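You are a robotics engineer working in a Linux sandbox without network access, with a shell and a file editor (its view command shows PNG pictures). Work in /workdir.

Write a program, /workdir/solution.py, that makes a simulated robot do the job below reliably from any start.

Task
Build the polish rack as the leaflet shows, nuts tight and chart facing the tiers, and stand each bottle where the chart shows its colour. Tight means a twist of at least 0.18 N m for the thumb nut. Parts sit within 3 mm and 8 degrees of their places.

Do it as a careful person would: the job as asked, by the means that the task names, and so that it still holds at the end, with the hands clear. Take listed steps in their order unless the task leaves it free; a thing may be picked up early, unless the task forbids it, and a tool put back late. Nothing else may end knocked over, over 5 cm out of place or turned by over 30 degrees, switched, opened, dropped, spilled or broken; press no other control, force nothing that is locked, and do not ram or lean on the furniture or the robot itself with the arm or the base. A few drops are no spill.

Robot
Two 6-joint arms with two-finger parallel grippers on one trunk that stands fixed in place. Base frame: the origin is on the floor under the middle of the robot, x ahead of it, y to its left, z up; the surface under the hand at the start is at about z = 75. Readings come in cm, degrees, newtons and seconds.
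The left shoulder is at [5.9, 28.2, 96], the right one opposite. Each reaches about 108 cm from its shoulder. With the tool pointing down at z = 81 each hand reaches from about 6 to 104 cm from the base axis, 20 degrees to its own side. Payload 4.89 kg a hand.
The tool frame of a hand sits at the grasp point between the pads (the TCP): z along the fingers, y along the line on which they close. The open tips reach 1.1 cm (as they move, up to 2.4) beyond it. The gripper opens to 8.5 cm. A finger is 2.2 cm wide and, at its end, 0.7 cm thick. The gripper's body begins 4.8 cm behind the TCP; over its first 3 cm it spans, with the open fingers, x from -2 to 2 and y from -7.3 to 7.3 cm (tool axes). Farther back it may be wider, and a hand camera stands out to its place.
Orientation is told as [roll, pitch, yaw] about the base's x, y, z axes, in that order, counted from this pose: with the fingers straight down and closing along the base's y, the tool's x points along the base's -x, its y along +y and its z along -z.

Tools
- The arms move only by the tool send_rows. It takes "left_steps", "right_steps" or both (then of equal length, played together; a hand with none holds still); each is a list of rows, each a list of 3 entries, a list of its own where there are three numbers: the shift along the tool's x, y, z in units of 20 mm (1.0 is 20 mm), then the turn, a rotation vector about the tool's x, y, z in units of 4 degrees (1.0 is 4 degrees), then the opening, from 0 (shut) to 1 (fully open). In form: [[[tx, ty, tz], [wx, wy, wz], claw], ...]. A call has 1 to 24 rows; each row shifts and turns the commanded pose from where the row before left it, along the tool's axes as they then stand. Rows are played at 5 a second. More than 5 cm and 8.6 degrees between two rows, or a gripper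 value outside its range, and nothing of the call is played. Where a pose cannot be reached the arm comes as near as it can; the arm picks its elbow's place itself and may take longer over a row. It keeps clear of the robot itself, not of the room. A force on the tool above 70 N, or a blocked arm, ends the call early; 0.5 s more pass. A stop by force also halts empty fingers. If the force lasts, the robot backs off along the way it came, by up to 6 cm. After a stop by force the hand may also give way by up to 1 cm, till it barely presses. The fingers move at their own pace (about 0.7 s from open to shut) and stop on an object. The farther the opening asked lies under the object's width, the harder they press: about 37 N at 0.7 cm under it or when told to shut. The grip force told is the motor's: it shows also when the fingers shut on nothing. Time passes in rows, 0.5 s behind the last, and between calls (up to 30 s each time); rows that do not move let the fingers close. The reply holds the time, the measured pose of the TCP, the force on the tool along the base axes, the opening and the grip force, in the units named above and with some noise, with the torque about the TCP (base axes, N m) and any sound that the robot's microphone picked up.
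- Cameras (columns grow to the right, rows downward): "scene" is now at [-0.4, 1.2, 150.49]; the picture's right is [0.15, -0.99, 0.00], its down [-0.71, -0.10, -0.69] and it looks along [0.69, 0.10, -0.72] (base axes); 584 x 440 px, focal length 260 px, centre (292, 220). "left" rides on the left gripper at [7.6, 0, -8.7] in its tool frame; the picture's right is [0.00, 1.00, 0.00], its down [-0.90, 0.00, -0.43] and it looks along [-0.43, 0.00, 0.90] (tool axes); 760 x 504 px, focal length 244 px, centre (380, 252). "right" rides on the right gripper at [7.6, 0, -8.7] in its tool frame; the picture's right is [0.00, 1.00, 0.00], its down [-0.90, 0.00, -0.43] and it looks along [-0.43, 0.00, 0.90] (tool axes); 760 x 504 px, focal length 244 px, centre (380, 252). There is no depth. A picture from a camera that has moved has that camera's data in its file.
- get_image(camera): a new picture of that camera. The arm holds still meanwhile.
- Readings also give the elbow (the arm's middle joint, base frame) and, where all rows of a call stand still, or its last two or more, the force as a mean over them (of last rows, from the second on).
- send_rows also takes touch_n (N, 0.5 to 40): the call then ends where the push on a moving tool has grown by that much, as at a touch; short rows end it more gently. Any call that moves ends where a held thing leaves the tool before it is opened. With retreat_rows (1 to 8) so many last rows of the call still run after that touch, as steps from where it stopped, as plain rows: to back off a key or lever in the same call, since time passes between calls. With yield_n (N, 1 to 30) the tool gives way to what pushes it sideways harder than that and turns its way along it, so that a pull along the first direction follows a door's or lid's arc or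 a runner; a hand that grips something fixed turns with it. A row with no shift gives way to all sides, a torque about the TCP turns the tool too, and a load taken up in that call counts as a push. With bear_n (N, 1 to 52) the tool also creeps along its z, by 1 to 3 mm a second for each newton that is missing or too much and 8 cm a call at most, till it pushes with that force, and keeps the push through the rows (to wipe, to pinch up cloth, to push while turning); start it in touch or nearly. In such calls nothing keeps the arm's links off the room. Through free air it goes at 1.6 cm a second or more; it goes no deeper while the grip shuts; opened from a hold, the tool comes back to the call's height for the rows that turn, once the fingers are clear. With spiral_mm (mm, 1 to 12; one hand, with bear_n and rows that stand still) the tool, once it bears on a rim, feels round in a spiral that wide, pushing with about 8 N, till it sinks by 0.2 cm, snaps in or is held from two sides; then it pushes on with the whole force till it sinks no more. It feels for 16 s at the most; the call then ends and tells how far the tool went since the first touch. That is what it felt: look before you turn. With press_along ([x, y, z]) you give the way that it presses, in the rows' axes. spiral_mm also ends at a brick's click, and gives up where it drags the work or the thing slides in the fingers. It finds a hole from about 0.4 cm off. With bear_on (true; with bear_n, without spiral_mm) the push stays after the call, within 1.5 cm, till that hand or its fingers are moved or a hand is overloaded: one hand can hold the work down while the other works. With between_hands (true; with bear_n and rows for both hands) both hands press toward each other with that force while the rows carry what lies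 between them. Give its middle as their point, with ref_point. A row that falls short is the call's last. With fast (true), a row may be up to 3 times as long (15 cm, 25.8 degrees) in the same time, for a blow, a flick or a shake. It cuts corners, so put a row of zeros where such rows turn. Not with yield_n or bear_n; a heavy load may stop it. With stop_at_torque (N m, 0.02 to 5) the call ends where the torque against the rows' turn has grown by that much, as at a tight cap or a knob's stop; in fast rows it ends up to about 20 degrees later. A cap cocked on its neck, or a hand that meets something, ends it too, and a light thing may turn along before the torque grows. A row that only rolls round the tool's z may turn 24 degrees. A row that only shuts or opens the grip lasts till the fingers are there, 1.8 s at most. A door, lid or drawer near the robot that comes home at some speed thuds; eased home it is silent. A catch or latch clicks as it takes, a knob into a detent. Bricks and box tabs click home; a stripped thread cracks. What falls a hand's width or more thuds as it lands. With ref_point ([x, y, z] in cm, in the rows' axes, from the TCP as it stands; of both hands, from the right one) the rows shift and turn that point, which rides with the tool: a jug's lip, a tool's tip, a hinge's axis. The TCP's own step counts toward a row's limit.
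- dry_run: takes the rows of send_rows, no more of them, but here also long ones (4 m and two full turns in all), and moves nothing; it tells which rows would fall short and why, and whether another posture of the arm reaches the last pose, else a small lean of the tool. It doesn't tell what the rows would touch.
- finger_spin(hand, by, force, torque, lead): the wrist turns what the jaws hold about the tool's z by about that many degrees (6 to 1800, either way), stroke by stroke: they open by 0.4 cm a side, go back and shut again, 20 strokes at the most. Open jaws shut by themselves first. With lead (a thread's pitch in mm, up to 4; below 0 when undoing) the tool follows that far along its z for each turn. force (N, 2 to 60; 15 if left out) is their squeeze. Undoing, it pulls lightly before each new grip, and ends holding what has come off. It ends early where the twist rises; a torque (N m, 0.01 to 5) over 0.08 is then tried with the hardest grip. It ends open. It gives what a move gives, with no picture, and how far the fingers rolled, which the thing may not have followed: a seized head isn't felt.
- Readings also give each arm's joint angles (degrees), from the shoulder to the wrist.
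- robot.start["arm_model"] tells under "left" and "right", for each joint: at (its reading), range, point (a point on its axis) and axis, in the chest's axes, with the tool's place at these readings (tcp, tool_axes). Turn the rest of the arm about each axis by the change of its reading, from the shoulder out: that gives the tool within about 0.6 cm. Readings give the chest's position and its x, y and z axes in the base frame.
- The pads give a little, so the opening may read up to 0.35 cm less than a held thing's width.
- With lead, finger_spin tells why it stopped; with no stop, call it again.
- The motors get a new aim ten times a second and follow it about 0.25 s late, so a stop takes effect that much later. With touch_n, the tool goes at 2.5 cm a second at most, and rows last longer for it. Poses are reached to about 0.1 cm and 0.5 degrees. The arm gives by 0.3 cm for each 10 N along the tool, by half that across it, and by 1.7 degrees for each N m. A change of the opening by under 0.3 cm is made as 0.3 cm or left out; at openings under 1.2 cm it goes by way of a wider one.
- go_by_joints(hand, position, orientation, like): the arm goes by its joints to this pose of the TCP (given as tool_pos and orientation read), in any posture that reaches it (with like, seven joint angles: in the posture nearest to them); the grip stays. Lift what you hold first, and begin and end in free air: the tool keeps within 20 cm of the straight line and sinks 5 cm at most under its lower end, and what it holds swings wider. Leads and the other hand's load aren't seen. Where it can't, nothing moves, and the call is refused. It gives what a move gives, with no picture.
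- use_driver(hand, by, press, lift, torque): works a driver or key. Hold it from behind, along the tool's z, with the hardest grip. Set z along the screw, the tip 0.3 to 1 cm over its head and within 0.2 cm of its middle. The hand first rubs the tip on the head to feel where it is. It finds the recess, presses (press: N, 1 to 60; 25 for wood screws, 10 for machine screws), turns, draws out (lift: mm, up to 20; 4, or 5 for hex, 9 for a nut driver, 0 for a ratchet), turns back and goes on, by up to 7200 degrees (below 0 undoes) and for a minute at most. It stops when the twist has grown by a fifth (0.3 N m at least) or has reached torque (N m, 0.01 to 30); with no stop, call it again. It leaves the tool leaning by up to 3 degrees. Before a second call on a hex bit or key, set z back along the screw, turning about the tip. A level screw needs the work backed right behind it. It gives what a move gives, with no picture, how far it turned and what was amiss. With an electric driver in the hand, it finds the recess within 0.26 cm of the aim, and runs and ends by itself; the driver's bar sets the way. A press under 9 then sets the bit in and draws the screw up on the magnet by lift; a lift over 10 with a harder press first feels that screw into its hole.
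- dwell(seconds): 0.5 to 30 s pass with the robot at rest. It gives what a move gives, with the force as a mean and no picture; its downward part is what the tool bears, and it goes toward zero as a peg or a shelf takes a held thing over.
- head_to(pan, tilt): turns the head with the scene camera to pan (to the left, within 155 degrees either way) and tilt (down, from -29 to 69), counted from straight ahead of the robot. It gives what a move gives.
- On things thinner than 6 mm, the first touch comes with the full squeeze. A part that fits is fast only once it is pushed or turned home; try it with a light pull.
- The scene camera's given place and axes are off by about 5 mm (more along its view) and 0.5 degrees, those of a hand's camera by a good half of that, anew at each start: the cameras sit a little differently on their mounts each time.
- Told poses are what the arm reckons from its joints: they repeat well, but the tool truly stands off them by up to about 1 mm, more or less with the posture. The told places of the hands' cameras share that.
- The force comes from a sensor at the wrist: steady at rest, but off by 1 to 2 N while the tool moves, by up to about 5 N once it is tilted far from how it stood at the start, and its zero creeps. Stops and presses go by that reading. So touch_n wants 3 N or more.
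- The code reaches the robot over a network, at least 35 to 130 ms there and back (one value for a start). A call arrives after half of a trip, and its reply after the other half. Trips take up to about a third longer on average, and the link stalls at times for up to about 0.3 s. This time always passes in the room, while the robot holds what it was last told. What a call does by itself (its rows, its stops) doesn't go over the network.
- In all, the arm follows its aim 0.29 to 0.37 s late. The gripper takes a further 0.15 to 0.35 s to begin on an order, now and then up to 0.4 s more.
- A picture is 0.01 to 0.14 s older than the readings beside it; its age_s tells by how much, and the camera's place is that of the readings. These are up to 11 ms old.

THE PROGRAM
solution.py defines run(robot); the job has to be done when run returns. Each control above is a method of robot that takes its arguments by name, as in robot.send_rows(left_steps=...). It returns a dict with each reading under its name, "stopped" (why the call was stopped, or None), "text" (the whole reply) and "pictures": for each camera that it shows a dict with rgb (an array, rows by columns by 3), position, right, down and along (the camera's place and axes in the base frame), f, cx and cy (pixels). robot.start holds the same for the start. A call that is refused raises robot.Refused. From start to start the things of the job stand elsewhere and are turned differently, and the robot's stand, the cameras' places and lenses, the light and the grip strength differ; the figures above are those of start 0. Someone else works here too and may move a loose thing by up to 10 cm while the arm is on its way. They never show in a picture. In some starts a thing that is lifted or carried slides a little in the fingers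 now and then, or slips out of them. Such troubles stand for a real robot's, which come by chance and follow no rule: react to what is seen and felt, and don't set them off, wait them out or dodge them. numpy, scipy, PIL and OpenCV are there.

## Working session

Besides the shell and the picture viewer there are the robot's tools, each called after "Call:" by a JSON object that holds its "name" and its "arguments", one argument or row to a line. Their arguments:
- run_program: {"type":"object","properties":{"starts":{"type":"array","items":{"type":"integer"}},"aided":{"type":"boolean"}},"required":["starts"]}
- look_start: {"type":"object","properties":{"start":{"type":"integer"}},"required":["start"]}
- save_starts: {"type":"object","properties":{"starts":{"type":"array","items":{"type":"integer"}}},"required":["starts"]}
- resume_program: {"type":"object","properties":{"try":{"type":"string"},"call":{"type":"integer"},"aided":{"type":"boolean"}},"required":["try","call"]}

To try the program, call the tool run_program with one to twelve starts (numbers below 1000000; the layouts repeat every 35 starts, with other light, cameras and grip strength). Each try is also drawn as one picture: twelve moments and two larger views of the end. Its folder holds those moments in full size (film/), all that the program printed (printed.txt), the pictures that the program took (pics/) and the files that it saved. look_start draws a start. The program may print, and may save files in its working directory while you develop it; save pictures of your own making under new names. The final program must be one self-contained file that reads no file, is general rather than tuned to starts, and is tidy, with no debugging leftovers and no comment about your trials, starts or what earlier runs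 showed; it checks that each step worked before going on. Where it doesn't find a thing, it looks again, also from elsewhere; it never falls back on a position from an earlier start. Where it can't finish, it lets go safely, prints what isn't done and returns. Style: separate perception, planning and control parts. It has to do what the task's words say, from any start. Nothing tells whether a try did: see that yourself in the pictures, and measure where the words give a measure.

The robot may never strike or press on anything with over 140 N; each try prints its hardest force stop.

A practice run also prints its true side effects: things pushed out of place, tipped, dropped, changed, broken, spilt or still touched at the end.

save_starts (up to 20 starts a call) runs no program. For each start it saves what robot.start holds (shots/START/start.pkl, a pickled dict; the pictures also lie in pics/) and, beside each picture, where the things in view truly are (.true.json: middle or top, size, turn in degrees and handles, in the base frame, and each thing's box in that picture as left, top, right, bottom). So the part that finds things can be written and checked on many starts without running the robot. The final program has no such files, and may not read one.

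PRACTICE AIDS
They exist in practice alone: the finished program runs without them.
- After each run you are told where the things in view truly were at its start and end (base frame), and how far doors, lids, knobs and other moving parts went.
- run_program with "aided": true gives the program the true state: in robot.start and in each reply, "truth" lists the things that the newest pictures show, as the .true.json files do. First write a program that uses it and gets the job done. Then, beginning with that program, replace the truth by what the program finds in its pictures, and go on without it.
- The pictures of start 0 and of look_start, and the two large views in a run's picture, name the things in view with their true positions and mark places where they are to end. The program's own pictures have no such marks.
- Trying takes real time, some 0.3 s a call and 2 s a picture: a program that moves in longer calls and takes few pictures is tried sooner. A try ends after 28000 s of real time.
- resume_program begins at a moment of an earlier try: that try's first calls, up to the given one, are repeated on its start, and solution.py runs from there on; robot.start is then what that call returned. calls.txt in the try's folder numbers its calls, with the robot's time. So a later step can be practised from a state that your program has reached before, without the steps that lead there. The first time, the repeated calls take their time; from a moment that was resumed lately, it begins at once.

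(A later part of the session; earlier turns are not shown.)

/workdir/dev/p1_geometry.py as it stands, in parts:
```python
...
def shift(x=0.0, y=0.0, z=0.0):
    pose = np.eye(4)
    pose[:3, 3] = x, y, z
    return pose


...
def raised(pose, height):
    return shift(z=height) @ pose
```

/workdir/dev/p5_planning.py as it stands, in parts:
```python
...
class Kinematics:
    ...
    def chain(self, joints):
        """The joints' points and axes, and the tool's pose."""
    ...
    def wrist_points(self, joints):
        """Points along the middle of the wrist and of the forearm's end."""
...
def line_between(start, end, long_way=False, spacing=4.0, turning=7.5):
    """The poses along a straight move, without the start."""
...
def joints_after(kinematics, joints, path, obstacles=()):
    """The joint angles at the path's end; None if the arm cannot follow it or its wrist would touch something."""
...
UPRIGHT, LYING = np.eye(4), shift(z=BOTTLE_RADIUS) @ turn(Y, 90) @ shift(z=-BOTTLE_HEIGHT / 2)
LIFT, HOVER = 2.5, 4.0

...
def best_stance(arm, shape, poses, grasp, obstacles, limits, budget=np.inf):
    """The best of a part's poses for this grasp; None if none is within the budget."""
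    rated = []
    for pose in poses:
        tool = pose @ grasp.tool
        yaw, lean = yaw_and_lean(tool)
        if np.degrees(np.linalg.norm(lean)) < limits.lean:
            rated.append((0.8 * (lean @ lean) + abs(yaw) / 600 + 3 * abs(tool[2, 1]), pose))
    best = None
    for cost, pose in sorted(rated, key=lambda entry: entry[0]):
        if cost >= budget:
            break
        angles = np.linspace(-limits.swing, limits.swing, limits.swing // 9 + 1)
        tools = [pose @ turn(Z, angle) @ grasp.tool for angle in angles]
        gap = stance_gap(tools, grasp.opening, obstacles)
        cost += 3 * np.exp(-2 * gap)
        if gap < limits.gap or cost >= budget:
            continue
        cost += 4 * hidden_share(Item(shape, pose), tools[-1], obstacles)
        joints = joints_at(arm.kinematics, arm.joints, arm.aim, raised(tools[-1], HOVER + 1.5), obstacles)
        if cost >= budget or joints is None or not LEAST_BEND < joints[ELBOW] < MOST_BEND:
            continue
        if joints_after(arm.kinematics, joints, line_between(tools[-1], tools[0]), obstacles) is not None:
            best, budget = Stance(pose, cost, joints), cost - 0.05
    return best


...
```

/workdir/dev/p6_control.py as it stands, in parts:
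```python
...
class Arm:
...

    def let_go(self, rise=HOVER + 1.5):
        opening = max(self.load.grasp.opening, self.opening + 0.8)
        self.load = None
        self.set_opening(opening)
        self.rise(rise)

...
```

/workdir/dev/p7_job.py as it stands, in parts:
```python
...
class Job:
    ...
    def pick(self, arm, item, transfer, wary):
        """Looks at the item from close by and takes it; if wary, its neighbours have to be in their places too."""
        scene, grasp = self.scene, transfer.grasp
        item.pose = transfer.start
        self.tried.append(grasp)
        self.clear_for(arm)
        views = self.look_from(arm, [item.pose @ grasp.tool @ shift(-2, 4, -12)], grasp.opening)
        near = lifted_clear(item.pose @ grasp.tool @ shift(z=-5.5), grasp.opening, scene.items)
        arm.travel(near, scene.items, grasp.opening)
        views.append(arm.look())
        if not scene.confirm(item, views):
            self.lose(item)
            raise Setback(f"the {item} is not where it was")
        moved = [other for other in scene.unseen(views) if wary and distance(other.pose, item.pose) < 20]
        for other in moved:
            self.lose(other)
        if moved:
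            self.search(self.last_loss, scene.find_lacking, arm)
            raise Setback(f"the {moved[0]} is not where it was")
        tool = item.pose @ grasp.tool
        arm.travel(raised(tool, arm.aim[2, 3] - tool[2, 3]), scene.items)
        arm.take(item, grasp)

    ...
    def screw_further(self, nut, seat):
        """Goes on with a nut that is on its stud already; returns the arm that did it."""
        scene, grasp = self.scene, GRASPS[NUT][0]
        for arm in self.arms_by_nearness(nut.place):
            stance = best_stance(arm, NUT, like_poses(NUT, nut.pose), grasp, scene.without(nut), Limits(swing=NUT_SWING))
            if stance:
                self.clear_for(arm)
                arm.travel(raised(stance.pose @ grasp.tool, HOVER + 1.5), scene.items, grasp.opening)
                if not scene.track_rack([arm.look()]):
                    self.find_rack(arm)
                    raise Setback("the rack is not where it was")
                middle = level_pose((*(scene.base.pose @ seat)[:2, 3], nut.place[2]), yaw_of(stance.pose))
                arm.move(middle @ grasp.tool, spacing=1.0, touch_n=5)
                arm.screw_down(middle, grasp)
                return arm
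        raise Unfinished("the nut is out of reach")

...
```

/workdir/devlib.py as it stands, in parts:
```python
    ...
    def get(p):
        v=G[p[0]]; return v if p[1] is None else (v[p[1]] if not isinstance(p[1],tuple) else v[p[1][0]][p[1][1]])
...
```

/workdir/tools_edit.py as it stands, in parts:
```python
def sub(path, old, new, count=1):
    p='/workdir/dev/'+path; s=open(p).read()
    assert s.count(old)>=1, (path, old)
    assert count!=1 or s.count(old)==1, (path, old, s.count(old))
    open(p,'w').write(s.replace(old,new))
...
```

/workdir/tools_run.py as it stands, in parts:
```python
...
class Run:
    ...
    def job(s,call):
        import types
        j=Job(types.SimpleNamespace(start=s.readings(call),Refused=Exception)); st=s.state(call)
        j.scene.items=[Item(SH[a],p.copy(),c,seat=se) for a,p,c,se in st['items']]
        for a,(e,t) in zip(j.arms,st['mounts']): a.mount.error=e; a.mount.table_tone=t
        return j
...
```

```bash
cd /workdir && sed -n 300,570p dev/p4_find.py
```

```text
    points, layers = area.points(TRAY_Z), []
    for view in views:
        tones = tone_of(view.sample(view.project(points)[0], view.log_rgb)) - view.mount.table_tone
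        hidden = ~view.shows(points) | (np.linalg.norm(points - view.eye, axis=-1) > 55)
        layers.append(np.ma.array(tones[..., 0] - tones[..., 1], mask=hidden))
    return np.ma.median(np.ma.array(layers), axis=0).filled(np.nan)


def find_tray(load, views):
    """The tray under those of the items that stand at its height; None if there is none."""
    marks = [item.middle for item in load if abs(lowest_z(item) - TRAY_Z) < 0.3]
    if not marks:
        return None
    area, reach, leeway = Area(np.mean(marks, axis=0), 30, 30, step=0.3), 62, 38
    warmth = warmth_map(views, area)
    evidence = np.select([np.abs(warmth) < 0.04, (warmth > 0.08) & (warmth < 0.3), np.isfinite(warmth)], [-2, 1, 0.7])
    evidence = cv2.medianBlur(evidence.astype(np.float32), 5)
    for mark in marks:
        evidence[tuple(((mark[:2] - (area.xs[0], area.ys[0])) / area.step).astype(int).clip(0, len(area.xs) - 1))] = 600
    first = len(area.xs) // 2 - leeway
    best_score, best = 3000 + 600 * len(marks), None
    for yaw in range(0, 180, 2):
        corners = transform(turn(Z, yaw), rectangle(*TRAY_HALF, 0))[:, 1::-1] / area.step + reach
        outline = cv2.fillConvexPoly(np.zeros((2 * reach + 1,) * 2, np.float32), corners.round().astype(np.int32), 1)
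        scores = cv2.filter2D(evidence, -1, outline)[first:-first, first:-first]
        if scores.max() > best_score:
            row, column = np.add(np.unravel_index(scores.argmax(), scores.shape), first)
            best_score, best = scores.max(), Item(TRAY, level_pose((area.xs[row], area.ys[column], TRAY_Z), yaw))
    return best


def holders_of(sides):
    """The holders in which these sides stand."""
    return [Item(HOLDER, side.pose) for side in sides if abs(side.place[2] - HOLDER_Z) < 0.3 and tilt_of(side.pose) < 8]


def dot_votes(chart, views, blockers):
    """For each dot of the chart (rows from the bottom, columns from the left), how many pixels show each paint."""
    votes = np.zeros((len(DOT_HEIGHTS), len(DOT_YS), len(MATERIALS)))
    for view in views:
        if (unit(view.eye - chart.middle) @ chart.pose[:3, 0]) > -0.3:
            continue
        for (row, z), (column, y) in itertools.product(enumerate(DOT_HEIGHTS), enumerate(DOT_YS)):
            points = transform(chart.pose, (-PANEL_HALF[0], y, z) + ring_points(0.35, 0, 8)[:, ::-1])
            seen = view.shows(points)
            for other in blockers:
                if other is not chart:
                    seen &= ~hidden_by(other, view.eye, points, 0.2)
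            np.add.at(votes[row, column], view.sample(view.project(points[seen])[0], view.materials, cv2.INTER_NEAREST), 1)
    return votes[..., :len(PAINTS)]


def face_print(chart, views, blockers):
    """Turns the chart's pose round if its print shows on the other face."""
    turned = Item(CHART, chart.pose @ turn(Z, 180))
    if dot_votes(turned, views, blockers).sum() > dot_votes(chart, views, blockers).sum():
        chart.pose = turned.pose
        refine(chart, views, blockers)


def read_chart(chart, views, blockers):
    """The chart's colours in rows from the bottom and columns from the left; None unless all are plain to see."""
    votes = dot_votes(chart, views, blockers).reshape(len(PAINTS), -1)
    dots, paints = linear_sum_assignment(votes, maximize=True)
    if (votes[dots, paints] < np.maximum(6, 0.5 * votes.sum(axis=1))).any():
        return None
    return np.array(list(PAINTS))[paints].reshape(len(DOT_HEIGHTS), -1).tolist()


def textured_points(views):
    """Places of picture features that are found in two views."""
    sift = cv2.SIFT_create(3000, contrastThreshold=0.02)
    features = [(view, *sift.detectAndCompute(view.rgb.mean(axis=2).astype(np.uint8), view.open)) for view in views]
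    points = [np.zeros((0, 3))]
    for (first, spots, looks), (second, other_spots, other_looks) in itertools.combinations(features, 2):
        if min(len(spots), len(other_spots)) < 2:
            continue
        pairs = [best for best, next_best in cv2.BFMatcher().knnMatch(looks, other_looks, k=2)
                 if best.distance < 0.85 * next_best.distance]
        rays = first.rays(np.reshape([spots[pair.queryIdx].pt for pair in pairs], (-1, 2)))
        other_rays = second.rays(np.reshape([other_spots[pair.trainIdx].pt for pair in pairs], (-1, 2)))
        normals, baseline = np.cross(rays, other_rays), second.eye - first.eye
        spread = (normals ** 2).sum(axis=1) + 1e-9
        ranges = (np.cross(baseline, other_rays) * normals).sum(axis=1) / spread
        meet = (np.abs(unit(normals) @ baseline) < 0.4) & (spread > 0.03) & (ranges > 5) & (ranges < 70)
        points.append(first.eye + ranges[meet, None] * rays[meet])
    return np.concatenate(points)


def find_leaflet(views):
    """The leaflet as the leaning plane that holds most picture features; None if there is no such plane."""
    points = textured_points(views)
    points = points[(points[:, 2] > TABLE_Z + 2) & (points[:, 2] < TABLE_Z + 35)]
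    if len(points) < 40:
        return None
    groups = []
    for yaw, lean in itertools.product(range(-60, 61, 3), range(15, 46, 3)):
        depths = points @ (turn(Z, yaw) @ turn(Y, lean))[:3, 0]
        near = np.abs(depths[:, None] - depths[None, ::5]) < 0.6
        groups.append(near[:, near.sum(axis=0).argmax()])
    points = points[max(groups, key=np.sum)]
    if len(points) < 40:
        return None
    middle = points.mean(axis=0)
    normal = np.linalg.svd(points - middle, full_matrices=False)[2][2]
    pose = pose_along(middle, Z - normal * normal[2], normal * np.sign(normal[0]))
    across = np.percentile(transform(inverse(pose), points)[:, 1], (3, 97)).mean()
    return Item(LEAFLET, pose @ shift(0, across, (TABLE_Z - middle[2]) / pose[2, 2]))


def calibrate(mount, views, base, parts):
    """Finds how a camera sits on its mount, from its views of the base, which lies on the table, and of other parts."""
    views = [view for view in views if view.mount is mount]
    flat = level_pose((*base.place[:2], TABLE_Z + BASE_HEIGHT), yaw_of(base.pose))
    sightings = []
    for view in nearest_views(base, views, len(views)):
        seen = Item(BASE, flat)
        fit([seen], [view], [FLAT], (12, *COARSE_TO_FINE))
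        if seen.support > 0.7:
            sightings.append((view, view.project(transform(seen.pose, BASE.core))[0]))

    def base_pose(steps):
        return flat @ level_pose((steps[6], steps[7], 0), steps[8])

    def misses(steps):
        mount.error = pose_from_step(steps[:6])
        core = transform(base_pose(steps), BASE.core)
        return np.concatenate([np.sqrt(MOUNT_FREEDOM) @ steps[:6] / 4, steps[6:] / 4,
                               *((view.project(core)[0] - pixels).ravel() for view, pixels in sightings)])

    steps = least_squares(misses, np.zeros(9), loss="soft_l1").x
    mount.error = pose_from_step(steps[:6])
    marks = [Item(BASE, base_pose(steps)), *(Item(part.shape, part.pose) for part in parts)]
    fit(marks, views, [FLAT] + [freedom(1, 1, 1, 2, 2, 3)] * len(parts), (5, *FINE), mount=mount)


def fit_held(item, view, known):
    """Fits a part that lies between the pads; it may have slid along them or swung about their closing line."""
    pads = inverse(item.pose) @ view.tool @ shift(z=1.2)
    others = [other for other in known if other is not item]
    play, proof = (0.02, 0.18) if item.shape is BOTTLE else (0.1, 0.06)
    firm = Item(item.shape, item.pose)
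    fit([firm], [view], [freedom_about(pads, freedom(play, play / 2, 0.01, 0.1, 0.1, 0.2))], blockers=others)
    trials = [Item(item.shape, item.pose)]
    if firm.support < 0.7:
        trials = [Item(item.shape, raised(item.pose @ pads @ turn(Y, swing) @ inverse(pads), -sag))
                  for sag, swing in itertools.product((0, 0.6, 1.2), (0, -7, 7, -15, 15))]
    for trial in trials:
        fit([trial], [view], [freedom_about(pads, freedom(0.4, 0.05, 0.4, 0.1, 4, 0.2))], blockers=others)
    loose = max(trials, key=lambda trial: trial.support)
    best = loose if loose.support > firm.support + proof else firm
    item.pose, item.support = best.pose, best.support


@functools.cache
def rack_shape(parts):
    """One shape for the parts, each given with its place in the base's axes."""
    rack = Shape("rack", ("wood", "brass", "white", "glare"))
    rack.core = np.concatenate([shape.core + place for shape, place in parts])
    for shape, place in parts:
        edges = shape.edges.copy()
        edges[:, 0] += place
        rack.edges = np.concatenate([rack.edges, edges])
        rack.boxes += [(low + place, high + place) for low, high in shape.boxes]
        rack.lathes += [(centre + np.multiply(place, (1, 1, 0)), profile + (place[2], 0)) for centre, profile in shape.lathes]
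    return rack


class Scene:
    """What is known of the things on the table."""

    PART_COUNTS = {TIER: 3, CHART: 1, SIDE: 2, NUT: 2}

    def __init__(self):
        self.items = []

    def of_shape(self, shape):
        return [item for item in self.items if item.shape is shape]

    def loose(self, shape, colour=""):
        return [item for item in self.of_shape(shape) if item.seat is None and item.colour == colour]

    def without(self, *left_out):
        return [item for item in self.items if item not in left_out]

    @property
    def base(self):
        return self.of_shape(BASE)[0]

    @property
    def built(self):
        return [item for item in self.items if item.seat is not None]

    @property
    def frame(self):
        """The built parts that make up the rack's outline."""
        return [item for item in self.built if item.shape not in (NUT, BOTTLE)]

    @property
    def lacking_colours(self):
        return [colour for colour in PAINTS if colour not in [item.colour for item in self.items]]

    def lacking(self, shape):
        return len(self.lacking_colours) if shape is BOTTLE else self.PART_COUNTS[shape] - len(self.of_shape(shape))

    def find_lacking(self, views, area, shapes=(TIER, CHART, SIDE, BOTTLE, NUT)):
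        """Looks in the area for what is not known yet; returns whether nothing of these shapes lacks any more."""
        for shape in filter(self.lacking, shapes):
            if shape is BOTTLE:
                self.items += find_bottles(self.lacking_colours, views, area, self.items)
            else:
                self.items += find_parts(shape, RESTS[shape], self.lacking(shape), views, area, self.items)
        return not any(map(self.lacking, shapes))

    def confirm(self, item, views):
        """Fits the item near where it was; returns whether the views, and above all the last one, show it there."""
        refine(item, views, self.items)
        last = sighting(item, views[-1], self.items)
        return credit(item, views, self.items) >= LEAST_CREDIT and (last is None or last >= LEAST_CREDIT)

    def unseen(self, views, built=False):
        """The parts, loose or built in, that the views ought to show in their places but do not."""
        missed = []
        for item in self.items:
            if item.shape not in (BASE, *FIXTURES) and (item.seat is not None) == built:
                near = [view for view in views if np.linalg.norm(view.eye - item.middle) < 45]
                ratings = [rating for view in near if (rating := sighting(item, view, self.items)) is not None]
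                if ratings and max(ratings) < 0.2:
                    missed.append(item)
        return missed

    def forget_unseen(self, views):
        self.items = self.without(*self.unseen(views))

    def on_base(self):
        """The loose bottles that lie on the base or reach over it."""
        return [item for item in self.of_shape(BOTTLE) if item.seat is None
                and (np.abs(transform(inverse(self.base.pose), item.points)[:, :2]) < np.subtract(BASE_HALF, 0.3)).all(axis=1).any()]

    def rack(self):
        return Item(rack_shape(tuple((item.shape, tuple(place_of(item.seat))) for item in self.frame)), self.base.pose)

    def put_rack(self, pose):
        for item in self.built:
            item.pose = pose @ item.seat

    def track_rack(self, views):
        """Fits the rack near where it was; returns whether it is there."""
        rack = self.rack()
        fit([rack], views, [freedom(z=0.1, roll=0.02, pitch=0.02)], blockers=self.without(*self.frame))
        if rack.support > 0.5:
            self.put_rack(rack.pose)
        return rack.support > 0.5

    def find_rack(self, views, area):
        """Looks for the rack anywhere in the area; returns whether it is found."""
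        shape, yaws = self.rack().shape, HALF_TURN - 90 + yaw_of(self.base.pose)
        rests = [(shift(z=TABLE_Z + BASE_HEIGHT), yaws if len(self.frame) == 1 else FULL_TURN)]
        for rack in find_parts(shape, rests, 1, views, area, []):
            self.put_rack(rack.pose)
            return True
        return False
```

```bash
cd /workdir && cat tmp/fake.py tmp/fk.sh dev/elog.py dev/tape.py tools_run.py
```

```text
exec(open('/workdir/devlib.py').read())
import types
SH={s.name:s for s in (BASE,SIDE,TIER,CHART,NUT,BOTTLE,*FIXTURES)}
class Fake:
    class Refused(Exception): pass
    def __init__(s,n):
        s.start=pickle.load(open(f'/workdir/shots/{n}/start.pkl','rb')); s.t=0; s.calls=0; s.pics=0; s.width=None; s.strokes=0; s.tw=0
        s.arms={k:Arm(Link(s),k) for k in ('left','right')}; s.P={k:a.pose for k,a in s.arms.items()}; s.J={k:a.joints for k,a in s.arms.items()}; s.O={'left':8.5,'right':8.5}
    def get_image(s,camera): s.pics+=1; s.t+=0.1; return {'pictures':{camera:None}}
    def send_rows(s,**kw):
        k='left' if 'left_steps' in kw else 'right'; rows=kw[k+'_steps']; assert 1<=len(rows)<=24; s.calls+=1; stopped=None; s.t+=0.6
        for t,w,o in rows:
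            t=np.array(t)*2; w=np.array(w)*4
            assert np.linalg.norm(t)<=5 and (np.linalg.norm(w)<=8.6 or (np.abs(w[:2]).max()<1e-3 and abs(w[2])<=24 and np.abs(t[:2]).max()<1e-3)),(t,w)
            assert 0<=o<=1
            s.P[k]=s.P[k]@pose_from_step(np.r_[t,np.radians(w)]); j=s.arms[k].kinematics.solve(s.P[k],s.J[k])
            if j is None: print('  IK FAIL',k,s.P[k][:3,3])
            else: s.J[k]=j
            s.t+=max(0.2,np.linalg.norm(t)/2.5*('touch_n' in kw))+0.6*(abs(o*8.5-s.O[k])>0.01 and not t.any() and np.abs(w).max()<1e-3); s.O[k]=o*8.5
        if 'stop_at_torque' in kw:
            s.strokes+=1; s.tw=0
            if s.strokes%26==0: stopped='torque'; s.tw=1e-9
        elif s.tw and len(rows)==2: s.tw+=0.08
        R=(s.P[k]@POINTING_DOWN)[:3,:3]; ja=np.array(s.start[k+'_joint angles'],float); ja[s.arms[k].kinematics.moving]=s.J[k]
        return {'stopped':stopped,k+'_tool_pos':s.P[k][:3,3],k+'_orientation':Rotation.from_matrix(R).as_euler('xyz',degrees=True),k+'_joint angles':ja,k+'_gripper_width':max(s.O[k],s.width or 0),k+'_ft_torque':[0,0,s.tw]}
Arm.view_of=lambda self,p: types.SimpleNamespace(tool=self.pose,hide=lambda p:0)
Scene.confirm=lambda *a:True; Scene.unseen=lambda *a,**k:[]; Scene.track_rack=lambda *a:True
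def fit_held(item,*a): item.support=1
sighting=lambda *a:1
_pd=Job.put_down
def put_down(self,arm,pose):
    l=arm.load; print(f'  {arm.side[0]}:{l.item} {tilt_of(l.origin):.0f}>{tilt_of(pose):.0f}@{pose[0,3]:.0f},{pose[1,3]:.0f} l{tilt_of(pose@l.grasp.tool@POINTING_DOWN):.0f}'); _pd(self,arm,pose)
Job.put_down=put_down
_take=Arm.take
def take(self,item,grasp): self.link.robot.width=grasp.width; _take(self,item,grasp)
Arm.take=take
_plan=Job.plan
def plan(self,item,goals,gap):
    t=time.time(); r=_plan(self,item,goals,gap); obs=self.scene.without(item)
    if r:
        a,T=r; o=[]
        for p in (T.start,T.goal):
            tool=p@T.grasp.tool; y,l=yaw_and_lean(tool); o.append(f'yaw {y:.0f} lean {np.degrees(np.linalg.norm(l)):.0f} gap {stance_gap([tool],T.grasp.opening,obs):.1f}')
        if VERB or gap.gap<0: print(f'  {item} tilt {tilt_of(item.pose):.0f} {"ASIDE " if len(goals)>1 else ""}{a.side} c={T.grasp.cost:.1f} w={T.grasp.width:.1f}',o,f'{time.time()-t:.1f}s')
    elif VERB: print(f'  {item} NO PLAN gap {gap} goals {len(goals)} {time.time()-t:.1f}s')
    return r
Job.plan=plan
VERB='-v' in sys.argv
_travel=Arm.travel
def travel(self,goal,obs,opening=None):
    try: _travel(self,goal,obs,opening)
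    except Setback:
        f=lambda p:(p[:3,3].round(1).tolist(),round(yaw_and_lean(p)[0]),np.degrees(yaw_and_lean(p)[1]).round().tolist())
        obs=[i for i in obs if not self.load or i is not self.load.item]
        print('  TRAVEL',sys._getframe(1).f_code.co_name,f(self.aim),f(goal),self.joints.round().tolist(),joints_at(self.kinematics,self.joints,self.aim,goal,obs)); raise Unfinished('x')
Arm.travel=travel
for n in [int(a) for a in sys.argv[1:] if a!='-v'] or SURV:
    def survey(self):
        self.scene.items=[Item(SH[a],p,c) for a,p,c in pickle.load(open(f'/workdir/tmp/scene{n}.pkl','rb'))]; self.scene.items+=holders_of(self.scene.of_shape(SIDE))
        for arm in self.arms:
            self.clear_for(arm); assert len(self.look_around(arm,self.scene.base.place,self.SURVEY_LOOKOUTS))==6
        self.face_rack(); self.steps=leaflet_steps([CN[:3],CN[3:6],CN[6:]])
    Job.survey=survey
    print('layout',n); t0=time.time(); f=Fake(n); run(f); print(f'  robot {f.t:.0f}s calls {f.calls} pics {f.pics} cpu {time.time()-t0:.0f}s',flush=True)
#!/bin/bash
cd /workdir; A=(); B=(); i=0; for n in "$@"; do if (( i++ % 2 )); then B+=($n); else A+=($n); fi; done
timeout 560 python3 tmp/fake.py ${A[@]} > tmp/a.txt 2>&1 & 
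: > tmp/b.txt; [ ${#B[@]} -gt 0 ] && timeout 560 python3 tmp/fake.py ${B[@]} > tmp/b.txt 2>&1; wait
cat tmp/a.txt tmp/b.txt | grep -v '^Not done' | sed 's/The rack is built and all bottles stand in their places./OK/; s/lean /l/g; s/yaw /y/g; s/gap /g/g; s/ bottle//; s/calls.*cpu//; s/robot//; s/layout /L/' | tr -d "'" | cut -c1-200 | awk '{printf "%s%s", (/^L[0-9]/ ? "\n" : " |"), $0}' | sed 's/  */ /g'


# ---- development only: logging
def _wrap(cls, name, before=None, after=None):
    import time as _t
    holder = globals() if cls is None else None
    f = holder[name] if cls is None else getattr(cls, name)
    def g(*a, **k):
        if before:
            try: m = before(*a, **k); m and note(f'>{name}', m)
            except Exception as e: note('logerr', name, repr(e))
        t0 = _t.process_time()
        try: r = f(*a, **k)
        except (Setback, Unfinished) as e:
            if not getattr(e, 'logged', 0): note(f'!!{name}', e); e.logged = 1
            raise
        if after:
            try: m = after(r, *a, **k); dt = _t.process_time() - t0; m and note(f' {name}', m, f'cpu{dt:.0f}' if dt > 2 else '')
            except Exception as e: note('logerr', name, repr(e))
        return r
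    if cls is None: holder[name] = g
    else: setattr(cls, name, g)
def _F(a): return f"F{a.reading('ft_force').round(1).tolist()} M{a.reading('ft_torque').round(2).tolist()} o{a.opening:.2f}"
def _plan(r, job, item, goals, gap):
    if not r: return f'{item} NO PLAN gap {gap} goals {len(goals)}'
    a, T = r; o = []
    for p in (T.start, T.goal):
        tool = p @ T.grasp.tool; y, l = yaw_and_lean(tool)
        o.append(f'yaw {y:.0f} lean {np.degrees(np.linalg.norm(l)):.0f} gap {stance_gap([tool], T.grasp.opening, job.scene.without(item)):.1f}')
    return f'{show(item)} {"ASIDE " if len(goals) > 1 else ""}{a.side} c={T.grasp.cost:.1f} w={T.grasp.width:.1f} {o}'
def _dump(job):
    import pickle
    _dump.n = getattr(_dump, 'n', [])
    _dump.n.append(dict(call=note.count(), items=[(i.shape.name, i.pose, i.colour, i.seat) for i in job.scene.items],
                        mounts=[(a.mount.error, a.mount.table_tone) for a in job.arms], steps=[(s.name, s.shape.name, s.seat, s.colour) for s in job.steps]))
    pickle.dump(_dump.n, open('states.pkl', 'wb'))
_wrap(Job, 'survey', after=lambda r, j: '\n    '.join([str([sp(a.mount.error) for a in j.arms]), *map(show, j.scene.items)]))
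_wrap(Job, 'attempt', before=lambda j, s, *a, **k: (_dump(j), f'===== {s.name}')[1])
_wrap(Job, 'plan', after=_plan)
_wrap(Job, 'search', before=lambda j, c, *a, **k: str(np.round(c, 1)), after=lambda r, *a, **k: str(r))
_wrap(Job, 'lose', before=lambda j, i: show(i))
_wrap(Job, 'recover', before=lambda j: '.')
_wrap(Job, 'inspect', before=lambda j: (_dump(j), '.')[1], after=lambda r, j: str([s.name for s in j.open_steps()]))
_wrap(Job, 'measure_load', after=lambda r, j, a, v: f'slip {sp(a.load.grasp.tool @ a.load.hold)} s={a.load.item.support:.2f} {_F(a)}')
_wrap(Arm, 'take', after=lambda r, a, i, g: _F(a))
_wrap(Arm, 'lower_to', after=lambda r, a, p, *x, **k: f'h={a.height_over(p):.2f} {_F(a)}')
_wrap(Arm, 'press_down', after=lambda r, a, *x, **k: f'{x} {k} z={a.load.item.place[2]:.2f} {_F(a)}')
_wrap(Arm, 'insert', after=lambda r, a, s, *x: f'{r} off {sp(inverse(s) @ a.load.item.pose)}')
_wrap(Arm, 'start_nut', after=lambda r, a, s: f'{r} off {sp(inverse(s) @ a.load.item.pose)}')
_wrap(Arm, 'tighten', after=lambda r, a, *x: f'{r:.3f} z={a.pose[2, 3]:.2f} {_F(a)}')
_wrap(Arm, 'follow', after=lambda r, a, *x, **k: r and f'STOP {r[:70]} {_F(a)}')
_wrap(Scene, 'confirm', before=lambda s, i, v: (setattr(i, 'was', i.pose), None)[1], after=lambda r, s, i, v: f'{r} {show(i)} moved {sp(inverse(i.was) @ i.pose)}')
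_wrap(Scene, 'track_rack', before=lambda s, v: (setattr(s, 'was', s.base.pose), None)[1], after=lambda r, s, v: f'{r} {sp(inverse(s.was) @ s.base.pose)}')
_wrap(Scene, 'find_lacking', after=lambda r, s, *a, **k: f'{r} lacking {[(h.name, s.lacking(h)) for h in (TIER, CHART, SIDE, BOTTLE, NUT) if s.lacking(h)]}')
_wrap(None, 'sighting', after=lambda r, i, *a: r is not None and (r < 0.45 or sys._getframe(2).f_code.co_name == 'check_built') and f'{i} {r:.2f}')
import sys


# ---- development only: record replies for offline replay
_run = run
def run(robot):
    import pickle, traceback
    tape = []
    def strip(reply):
        r = dict(reply)
        r['pictures'] = {c: {k: (v if k != 'rgb' else int(np.asarray(v, np.int64).sum())) for k, v in p.items()} for c, p in reply.get('pictures', {}).items()}
        return r
    class Rec:
        start = robot.start
        Refused = robot.Refused
        def __getattr__(self, name):
            def f(**kw):
                try: r = getattr(robot, name)(**kw)
                except robot.Refused as e:
                    tape.append((name, kw, str(e))); raise
                tape.append((name, kw, strip(r))); return r
            return f
    tape.append(('start', {}, strip(robot.start)))
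    log = open('log.txt', 'w')
    import builtins
    def note(*a):
        t = next((r['time'] for _, _, r in tape[::-1] if isinstance(r, dict) and 'time' in r), 0)
        builtins.print(f'[{len(tape)-1} {t:.0f}s]', *a, file=log, flush=True)
    note.count = lambda: len(tape) - 1
    globals()['note'] = note
    try: _run(Rec())
    except Exception: note(traceback.format_exc()); print(traceback.format_exc()[-600:])
    finally: pickle.dump(tape, open('tape.pkl', 'wb'))
def show(it):
    e=Rotation.from_matrix(it.pose[:3,:3]).as_euler('xyz',degrees=True)
    return f"{it.shape.name}{' '+it.colour if it.colour else ''} {it.place.round(2).tolist()} {e.round(2).tolist()} s={it.support:.2f}"
def sp(T): return (step_between(np.eye(4),T)*[1,1,1,57.3,57.3,57.3]).round(2).tolist()
# offline access to a dev run: R=Run('013_start5'); R.view(call), R.scene(call), R.job(call)
exec(open('/workdir/devlib.py').read())
SH={s.name:s for s in (BASE,SIDE,TIER,CHART,NUT,BOTTLE,*FIXTURES)}
class Run:
    def __init__(s,name):
        s.dir=f'/workdir/runs/{name}'; s.tape=pickle.load(open(s.dir+'/tape.pkl','rb'))
        try: s.states=pickle.load(open(s.dir+'/states.pkl','rb'))
        except FileNotFoundError: s.states=[]
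    def state(s,call): return ([x for x in s.states if x['call']<=call] or s.states[:1])[-1]
    def readings(s,call):
        r={}
        for _,_,x in s.tape[:call+1]:
            if isinstance(x,dict): r.update(x)
        return r
    def job(s,call):
        import types
        j=Job(types.SimpleNamespace(start=s.readings(call),Refused=Exception)); st=s.state(call)
        j.scene.items=[Item(SH[a],p.copy(),c,seat=se) for a,p,c,se in st['items']]
        for a,(e,t) in zip(j.arms,st['mounts']): a.mount.error=e; a.mount.table_tone=t
        return j
    def pics(s): return [i for i,(n,k,r) in enumerate(s.tape) if n=='get_image']
    def view(s,call,job=None):
        from PIL import Image
        job=job or s.job(call); side=s.tape[call][1]['camera']; j=s.job(call); arm=getattr(j,side)
        f=sorted(glob.glob(f'{s.dir}/pics/*.png'),key=lambda f:int(os.path.basename(f).split('_')[0]))[3+s.pics().index(call)]; d=dict(s.tape[call][2]['pictures'][side]); d['rgb']=np.array(Image.open(f).convert('RGB'))
        v=View(d,getattr(job,side).mount,arm.pose,arm.opening); v.side=side; v.call=call; return v
def crop(v,P,half=110,zoom=2):
    c=v.project(np.array([P]))[0][0].astype(int); im=np.clip(v.rgb[...,::-1],0,255).astype(np.uint8)
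    im=cv2.copyMakeBorder(im,400,400,400,400,cv2.BORDER_CONSTANT); c=np.clip(c,-200,900)+400
    return cv2.resize(im[c[1]-half:c[1]+half,c[0]-half:c[0]+half],None,fx=zoom,fy=zoom,interpolation=cv2.INTER_CUBIC)
def sheet(ims,cols,name='/workdir/tmp/a.png'):
    h=max(i.shape[0] for i in ims); w=max(i.shape[1] for i in ims); rows=-(-len(ims)//cols); o=np.zeros((rows*h,cols*w,3),np.uint8)
    for k,i in enumerate(ims): o[k//cols*h:k//cols*h+i.shape[0],k%cols*w:k%cols*w+i.shape[1]]=i
    cv2.imwrite(name,o)
def sp(T): return (step_between(np.eye(4),T)*[1,1,1,57.3,57.3,57.3]).round(2).tolist()
def held_truth(R,c,word='polish'):
    r=R.tape[c][2]; side=R.tape[c][1]['camera']; j=R.job(c); a=getattr(j,side); T=a.pose
    ts=[t for t in r.get('truth',[]) if word in t['name']]
    if not ts: return None
    t=min(ts,key=lambda t:np.linalg.norm(T[:3,3]-t['centre'])); return t,transform(inverse(T),np.array(t['centre'])),a
```

```bash
cd /workdir && python3 - <<'E'
exec(open('tools_edit.py').read())
sub('dev/p5_planning.py',"LIFT, HOVER = 2.5, 4.0","LIFT, HOVER, STANDOFF = 2.5, 4.0, 5.5")
sub('dev/p5_planning.py',"raised(tools[-1], HOVER + 1.5), obstacles)","raised(tools[-1], STANDOFF), obstacles)")
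sub('dev/p5_planning.py',"""        if joints_after(arm.kinematics, joints, line_between(tools[-1], tools[0]), obstacles) is not None:
""","""        nearby = line_between(tools[-1], tools[0]), [tools[-1] @ shift(z=-STANDOFF)]
        if all(joints_after(arm.kinematics, joints, path, obstacles) is not None for path in nearby):
""")
sub('dev/p7_job.py',"grasp.tool @ shift(z=-5.5)","grasp.tool @ shift(z=-STANDOFF)")
sub('dev/p7_job.py',"raised(stance.pose @ grasp.tool, HOVER + 1.5)","raised(stance.pose @ grasp.tool, STANDOFF)")
sub('dev/p6_control.py',"rise=HOVER + 1.5","rise=STANDOFF")
E
./build.sh; tmp/fk.sh 1 2 3 9 11 12 13 17 18 20 22 25 26 29 31 32
```

```text
2322 solution.py

L1 | r:purple 76>0@54,-12 l45 | TRAVEL pick ([49.0, 51.8, 109.0], 0, [0.0, 0.0, -0.0]) ([39.1, -19.8, 82.6], -20, [-26.0, -25.0, 0.0]) [-31.0, -9.0, 106.0, 97.0, 90.0, -31.0] None |Stopped: x. | 653s 15s
L3 | r:orange 78>0@49,16 l45 | tier tilt 0 left c=1.5 w=4.2 [y7 l0 g0.1, y1 l0 g2.0] 0.3s | r:purple 94>90@58,-33 l0 |OK | 822s 22s
L11 | TRAVEL pick ([52.7, 46.4, 109.0], 0, [-0.0, 0.0, 0.0]) ([39.1, -27.8, 83.0], -175, [18.0, -28.0, 0.0]) [-22.0, -5.0, 103.0, 97.0, 90.0, -22.0] None |Stopped: x. | 595s 12s
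L13 | r:orange 90>0@59,-13 l45 |OK | 767s 19s
L18 |OK | 751s 16s
L22 | r:nut 0>0@60,-21 l0 | TRAVEL pick ([65.9, 8.7, 97.5], 97, [12.0, 1.0, -0.0]) ([43.7, -20.5, 82.8], 180, [-0.0, -30.0, 0.0]) [27.0, 38.0, 65.0, 107.0, 79.0, -70.0] None |Stopped: x. | 622s 17s
L26 | TRAVEL pick ([53.4, 51.3, 109.0], 0, [0.0, 0.0, -0.0]) ([40.9, -29.9, 82.7], 171, [-5.0, -32.0, 0.0]) [-27.0, -3.0, 101.0, 98.0, 90.0, -27.0] None |Stopped: x. | 692s 17s
L31 | TRAVEL pick ([51.3, 47.1, 109.0], 0, [-0.0, 0.0, 0.0]) ([39.5, -20.0, 82.7], -160, [11.0, -30.0, 0.0]) [-24.0, -7.0, 104.0, 97.0, 90.0, -24.0] None |Stopped: x. | 592s 13s
L2 | r:nut 0>0@59,-12 l0 | TRAVEL pick ([63.0, 0.5, 91.1], 0, [-0.0, -12.0, 0.0]) ([43.7, -12.1, 82.8], -18, [-10.0, -29.0, 0.0]) [28.0, 31.0, 89.0, 130.0, 96.0, 27.0] None |Stopped: x. | 720s 23s
L9 | r:purple 92>0@62,-32 l60 |OK | 775s 22s
L12 | TRAVEL pick ([72.2, 10.0, 97.5], 0, [0.0, -12.0, 0.0]) ([43.4, -13.3, 82.6], -6, [-3.0, -32.0, 0.0]) [31.0, 46.0, 53.0, 109.0, 96.0, 30.0] None |Stopped: x. | 602s 11s
L17 | r:orange 79>0@57,-40 l25 |OK | 787s 19s
L20 | r:purple 92>0@57,-21 l60 |OK | 763s 21s
L25 | r:yellow 90>0@71,-20 l60 |OK | 782s 22s
L29 | r:teal 48>0@56,-12 l45 | r:yellow 49>0@57,-12 l45 | r:orange 93>90@58,-13 l0 | TRAVEL pick ([54.9, -13.5, 83.8], 0, [0.0, -0.0, 0.0]) ([47.1, -13.5, 82.8], 180, [0.0, -45.0, 0.0]) [17.0, 23.0, 111.0, 134.0, 90.0, 17.0] None |Stopped: x. | 775s 29s
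L32 | l:black 93>0@65,-38 l60 | r:teal 61>0@68,-20 l60 |OK | 802s 28sTraceback (most recent call last):
  File "<stdin>", line 2, in <module>
  File "<string>", line 3, in sub
FileNotFoundError: [Errno 2] No such file or directory: '/workdir/dev/dev/p5_planning.py'
```

```bash
cd /workdir && cat tools_edit.py; python3 - <<'E'
exec(open('tools_edit.py').read())
sub('p5_planning.py',"LIFT, HOVER = 2.5, 4.0","LIFT, HOVER, STANDOFF = 2.5, 4.0, 5.5")
sub('p5_planning.py',"raised(tools[-1], HOVER + 1.5), obstacles)","raised(tools[-1], STANDOFF), obstacles)")
sub('p5_planning.py',"""        if joints_after(arm.kinematics, joints, line_between(tools[-1], tools[0]), obstacles) is not None:
""","""        nearby = line_between(tools[-1], tools[0]), [tools[-1] @ shift(z=-STANDOFF)]
        if all(joints_after(arm.kinematics, joints, path, obstacles) is not None for path in nearby):
""")
sub('p7_job.py',"grasp.tool @ shift(z=-5.5)","grasp.tool @ shift(z=-STANDOFF)")
sub('p7_job.py',"raised(stance.pose @ grasp.tool, HOVER + 1.5)","raised(stance.pose @ grasp.tool, STANDOFF)")
sub('p6_control.py',"rise=HOVER + 1.5","rise=STANDOFF")
E
./build.sh; tmp/fk.sh 1 2 11 12 22 26 29 31 32 21
```

```text
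def sub(path, old, new, count=1):
    p='/workdir/dev/'+path; s=open(p).read()
    assert s.count(old)>=1, (path, old)
    assert count!=1 or s.count(old)==1, (path, old, s.count(old))
    open(p,'w').write(s.replace(old,new))
def between(path, start, end, new):
    p='/workdir/dev/'+path; s=open(p).read()
    assert s.count(start)==1,(path,start,s.count(start))
    a=s.index(start); b=s.index(end,a+1) if end else len(s)
    open(p,'w').write(s[:a]+new+s[b:])
2323 solution.py

L1 | r:purple 76>0@57,21 l45 | r:blue 93>90@65,-32 l0 | r:yellow 57>0@66,-12 l45 |OK | 853s 26s
L11 | r:purple 90>90@61,-38 l0 | r:purple 90>0@58,-18 l60 | r:blue 93>90@61,-38 l0 | r:blue 90>0@58,-18 l60 | l:orange 90>0@61,-18 l60 |OK | 871s 29s
L22 | r:nut 0>0@60,-21 l0 | r:purple 90>0@59,-20 l60 | r:orange 93>0@62,-11 l60 |OK | 831s 30s
L29 | r:teal 48>0@56,-12 l45 | r:yellow 49>0@57,-12 l45 | r:orange 93>90@58,-13 l0 | r:orange 90>0@57,-12 l60 |OK | 847s 34s
L32 | l:black 93>0@65,-38 l60 | r:teal 61>0@68,-20 l60 |OK | 802s 27s
L2 | r:nut 0>0@59,-12 l0 | r:orange 91>0@62,-13 l60 |OK | 791s 26s
L12 | r:purple 92>0@62,-26 l60 |OK | 776s 20s
L26 | r:orange 92>90@63,-13 l0 |OK | 766s 18s
L31 | l:purple 92>0@61,-34 l60 | r:teal 43>0@61,-20 l45 |OK | 792s 26s
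L21 | teal tilt 53 ASIDE right c=2.3 w=2.8 [y-147 l26 g-0.1, y4 l15 g2.0] 1.6s | teal tilt 53 right c=2.3 w=2.8 [y-147 l26 g-0.1, y-90 l15 g2.0] 1.2s | r:teal 53>90@67,-40 l15 | r:teal 90>0@54,-24 l60 |OK | 795s 38s
```

```bash
cd /workdir && cat > tmp/w1.py <<'E'
exec(open('/workdir/tools_run.py').read())
for name in ('014_start32','014_start3'):
    R=Run(name)
    seen=0
    for c,(n,k,r) in enumerate(R.tape):
        if isinstance(r,dict) and r.get('stopped') and ('other' in r['stopped'] or 'meet' in r['stopped']) and seen<2:
            seen+=1
            j=R.job(c); print(name,c,r['stopped'][:200]); 
            for a in j.arms:
                pts,ax,tool=a.kinematics.chain(a.joints); print(a.side,a.joints,pts.round(1).tolist(),tool[:3,3].round(1),tool[:3,2].round(2), r.get(a.side+'_elbow'))
                print('  wrist',a.kinematics.wrist_points(a.joints)[[0,3,7,11]].round(1).tolist())
E
python3 tmp/w1.py; python3 tmp/fake.py -v 32 31 | grep -i "black\|purple\|teal" | cut -c1-180
```

```text
  black bottle NO PLAN gap Limits(gap=0.2, lean=30, swing=0) goals 1 0.1s
  black bottle tilt 93 ASIDE left c=1.0 w=1.6 ['yaw 1 lean 33 gap 2.0', 'yaw 6 lean 60 gap 2.0'] 0.7s
  black bottle tilt 93 left c=0.8 w=1.6 ['yaw -179 lean 33 gap 2.0', 'yaw -30 lean 60 gap 1.1'] 1.2s
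  l:black bottle 93>0@65,-38 l60
  black bottle tilt 0 right c=0.0 w=1.6 ['yaw -0 lean 12 gap 2.0', 'yaw -0 lean 12 gap 1.3'] 0.5s
  purple bottle tilt 0 right c=0.0 w=1.6 ['yaw 0 lean 12 gap 2.0', 'yaw -0 lean 12 gap 0.9'] 0.8s
  teal bottle NO PLAN gap Limits(gap=0.2, lean=30, swing=0) goals 1 1.2s
  teal bottle tilt 61 ASIDE right c=1.8 w=2.8 ['yaw -1 lean 1 gap 0.6', 'yaw 6 lean 60 gap 2.0'] 1.0s
  teal bottle tilt 61 right c=1.4 w=1.6 ['yaw -1 lean 1 gap 0.4', 'yaw 30 lean 60 gap 1.2'] 1.1s
  r:teal bottle 61>0@68,-20 l60
  teal bottle tilt 0 right c=0.1 w=1.6 ['yaw -0 lean 0 gap 2.0', 'yaw -0 lean 0 gap 0.9'] 1.0s
  black bottle tilt 0 right c=0.0 w=1.6 ['yaw 15 lean 12 gap 1.9', 'yaw 2 lean 12 gap 1.3'] 0.6s
  purple bottle NO PLAN gap Limits(gap=0.2, lean=30, swing=0) goals 1 0.2s
  purple bottle tilt 92 ASIDE left c=1.6 w=1.6 ['yaw 17 lean 35 gap 2.0', 'yaw -6 lean 60 gap 2.0'] 0.9s
  purple bottle tilt 92 left c=1.4 w=1.6 ['yaw -163 lean 35 gap 2.0', 'yaw -30 lean 60 gap 0.6'] 1.2s
  l:purple bottle 92>0@61,-34 l60
  purple bottle tilt 0 right c=0.0 w=1.6 ['yaw -0 lean 12 gap 2.0', 'yaw 2 lean 12 gap 0.9'] 0.8s
  teal bottle NO PLAN gap Limits(gap=0.2, lean=30, swing=0) goals 1 1.5s
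  teal bottle tilt 43 ASIDE right c=1.6 w=2.8 ['yaw 1 lean 2 gap 0.7', 'yaw 0 lean 45 gap 2.0'] 1.1s
  teal bottle tilt 43 right c=1.6 w=2.8 ['yaw 1 lean 2 gap 0.7', 'yaw 30 lean 45 gap 1.9'] 1.0s
  r:teal bottle 43>0@61,-20 l45
  teal bottle tilt 0 right c=0.1 w=1.6 ['yaw -0 lean 0 gap 2.0', 'yaw 2 lean 0 gap 0.9'] 0.9s
```

```bash
cd /workdir && grep -n -i "other arm\|meet" runs/014_start32/log.txt runs/014_start3/log.txt | head -5 | cut -c1-300; cat > tmp/w1.py <<'E'
exec(open('/workdir/tools_run.py').read())
for name in ('014_start32','014_start3'):
    R=Run(name)
    seen=0
    for c,(n,k,r) in enumerate(R.tape):
        if isinstance(r,dict) and 'other arm' in r.get('text','') and seen<2:
            seen+=1
            j=R.job(c); print(name,c,r['stopped'],r['text'][:260]); 
            for a in j.arms:
                pts,ax,tool=a.kinematics.chain(a.joints); print(a.side,a.joints,pts.round(1).tolist(),tool[:3,3].round(1),tool[:3,2].round(2), r.get(a.side+'_elbow'))
                print('  wrist',a.kinematics.wrist_points(a.joints)[[0,3,7,11]].round(1).tolist())
E
python3 tmp/w1.py
```

```text
014_start32 312 None time: 696.7
left_tool_pos: [37.87, -24.32, 91.99]
left_orientation: [15.3, 41.7, -156.6]
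left_ft_force: [0.0, 2.3, -1.6]
left_ft_torque: [-0.24, -0.13, -0.24]
left_gripper_width: 3.12
left_grip_force: 0.1
left_joint angles: [65.9, 38.2, 0.0, 88.7, 147.6, 129.7
left [  65.9   38.2   88.7  147.6  129.7 -104. ] [[6.0, 42.0, 96.0], [-6.6, 36.4, 96.0], [16.1, 17.7, 129.4], [28.9, -10.9, 105.9], [17.3, -16.1, 105.8], [28.0, -24.5, 102.2]] [ 37.9 -24.3  92. ] [ 0.69  0.01 -0.72] [16.11, 17.72, 129.39]
  wrist [[23.8, 0.5, 115.3], [28.9, -10.9, 105.9], [17.3, -16.1, 105.8], [21.1, -24.6, 109.4]]
right [-18.5   4.1  93.2  97.3  90.1 -18.3] [[6.0, -42.0, 96.0], [10.4, -28.9, 96.0], [9.1, -42.3, 138.4], [45.9, -54.7, 133.4], [50.0, -42.6, 133.4], [59.5, -45.8, 123.4]] [ 59.4 -45.8 109.2] [-0. -0. -1.] [9.11, -42.31, 138.4]
  wrist [[31.2, -49.7, 135.4], [45.9, -54.7, 133.4], [50.0, -42.6, 133.4], [59.5, -45.8, 133.4]]
014_start32 314 None time: 698.5
left_tool_pos: [37.82, -24.37, 91.94]
left_orientation: [15.5, 41.7, -156.5]
left_ft_force: [0.2, 1.9, -1.5]
left_ft_torque: [-0.18, -0.1, -0.18]
left_gripper_width: 3.12
left_grip_force: 0.1
left_joint angles: [66.0, 38.2, 0.0, 88.8, 147.7, 129.7,
left [  66.    38.2   88.8  147.7  129.7 -104. ] [[6.0, 42.0, 96.0], [-6.6, 36.4, 96.0], [16.0, 17.7, 129.4], [28.8, -10.9, 105.8], [17.2, -16.1, 105.8], [27.9, -24.5, 102.1]] [ 37.8 -24.3  91.9] [ 0.69  0.01 -0.72] [16.11, 17.72, 129.39]
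  wrist [[23.7, 0.5, 115.2], [28.8, -10.9, 105.8], [17.2, -16.1, 105.8], [21.0, -24.6, 109.3]]
right [-18.5   4.1  93.2  97.3  90.1 -18.4] [[6.0, -42.0, 96.0], [10.4, -28.9, 96.0], [9.1, -42.3, 138.4], [46.0, -54.6, 133.4], [50.0, -42.6, 133.4], [59.5, -45.8, 123.4]] [ 59.5 -45.8 109.2] [-0. -0. -1.] [9.11, -42.31, 138.4]
  wrist [[31.2, -49.7, 135.4], [46.0, -54.6, 133.4], [50.0, -42.6, 133.4], [59.5, -45.8, 133.4]]
014_start3 462 None time: 923.5
left_tool_pos: [29.14, -18.49, 90.51]
left_orientation: [19.2, 36.6, -147.7]
left_ft_force: [-0.3, 2.0, -2.0]
left_ft_torque: [-0.25, -0.22, -0.21]
left_gripper_width: 3.16
left_grip_force: 0.0
left_joint angles: [70.5, 30.1, 0.0, 102.2, 146.7, 128
left [ 70.5  30.1 102.2 146.7 128.5 -88.6] [[6.0, 42.0, 96.0], [-7.0, 37.4, 96.0], [12.4, 21.7, 132.8], [22.1, -5.7, 106.4], [10.2, -9.9, 106.4], [19.9, -18.8, 101.3]] [ 29.2 -18.4  90.5] [ 0.65  0.02 -0.76] [12.5, 21.61, 132.81]
  wrist [[18.3, 5.3, 116.9], [22.1, -5.7, 106.4], [10.2, -9.9, 106.4], [13.4, -19.0, 108.9]]
right [-25.4 -18.6 113.   94.2  90.1 -25.4] [[6.0, -42.0, 96.0], [11.9, -29.5, 96.0], [-6.0, -35.6, 136.3], [29.3, -52.3, 133.3], [34.8, -40.9, 133.3], [43.8, -45.1, 123.2]] [ 43.7 -45.1 109. ] [-0.  0. -1.] [-5.9, -35.59, 136.3]
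  wrist [[15.2, -45.6, 134.5], [29.3, -52.3, 133.3], [34.8, -40.9, 133.3], [43.8, -45.1, 133.2]]
014_start3 464 None time: 925.4
left_tool_pos: [29.16, -18.46, 90.53]
left_orientation: [19.3, 36.5, -147.6]
left_ft_force: [-0.2, 2.3, -2.0]
left_ft_torque: [-0.29, -0.21, -0.24]
left_gripper_width: 3.16
left_grip_force: 0.0
left_joint angles: [70.5, 30.1, 0.0, 102.2, 146.9, 128
left [ 70.5  30.1 102.2 146.9 128.4 -88.6] [[6.0, 42.0, 96.0], [-7.0, 37.4, 96.0], [12.4, 21.7, 132.8], [22.1, -5.6, 106.4], [10.2, -9.9, 106.4], [19.9, -18.8, 101.3]] [ 29.2 -18.5  90.6] [ 0.65  0.02 -0.76] [12.51, 21.71, 132.81]
  wrist [[18.3, 5.3, 116.9], [22.1, -5.6, 106.4], [10.2, -9.9, 106.4], [13.4, -19.0, 108.9]]
right [-25.4 -18.6 113.   94.2  90.1 -25.4] [[6.0, -42.0, 96.0], [11.9, -29.5, 96.0], [-6.0, -35.5, 136.3], [29.3, -52.3, 133.3], [34.8, -40.8, 133.3], [43.8, -45.1, 123.3]] [ 43.7 -45.1 109. ] [-0. -0. -1.] [-5.9, -35.59, 136.3]
  wrist [[15.2, -45.6, 134.5], [29.3, -52.3, 133.3], [34.8, -40.8, 133.3], [43.8, -45.1, 133.2]]
```

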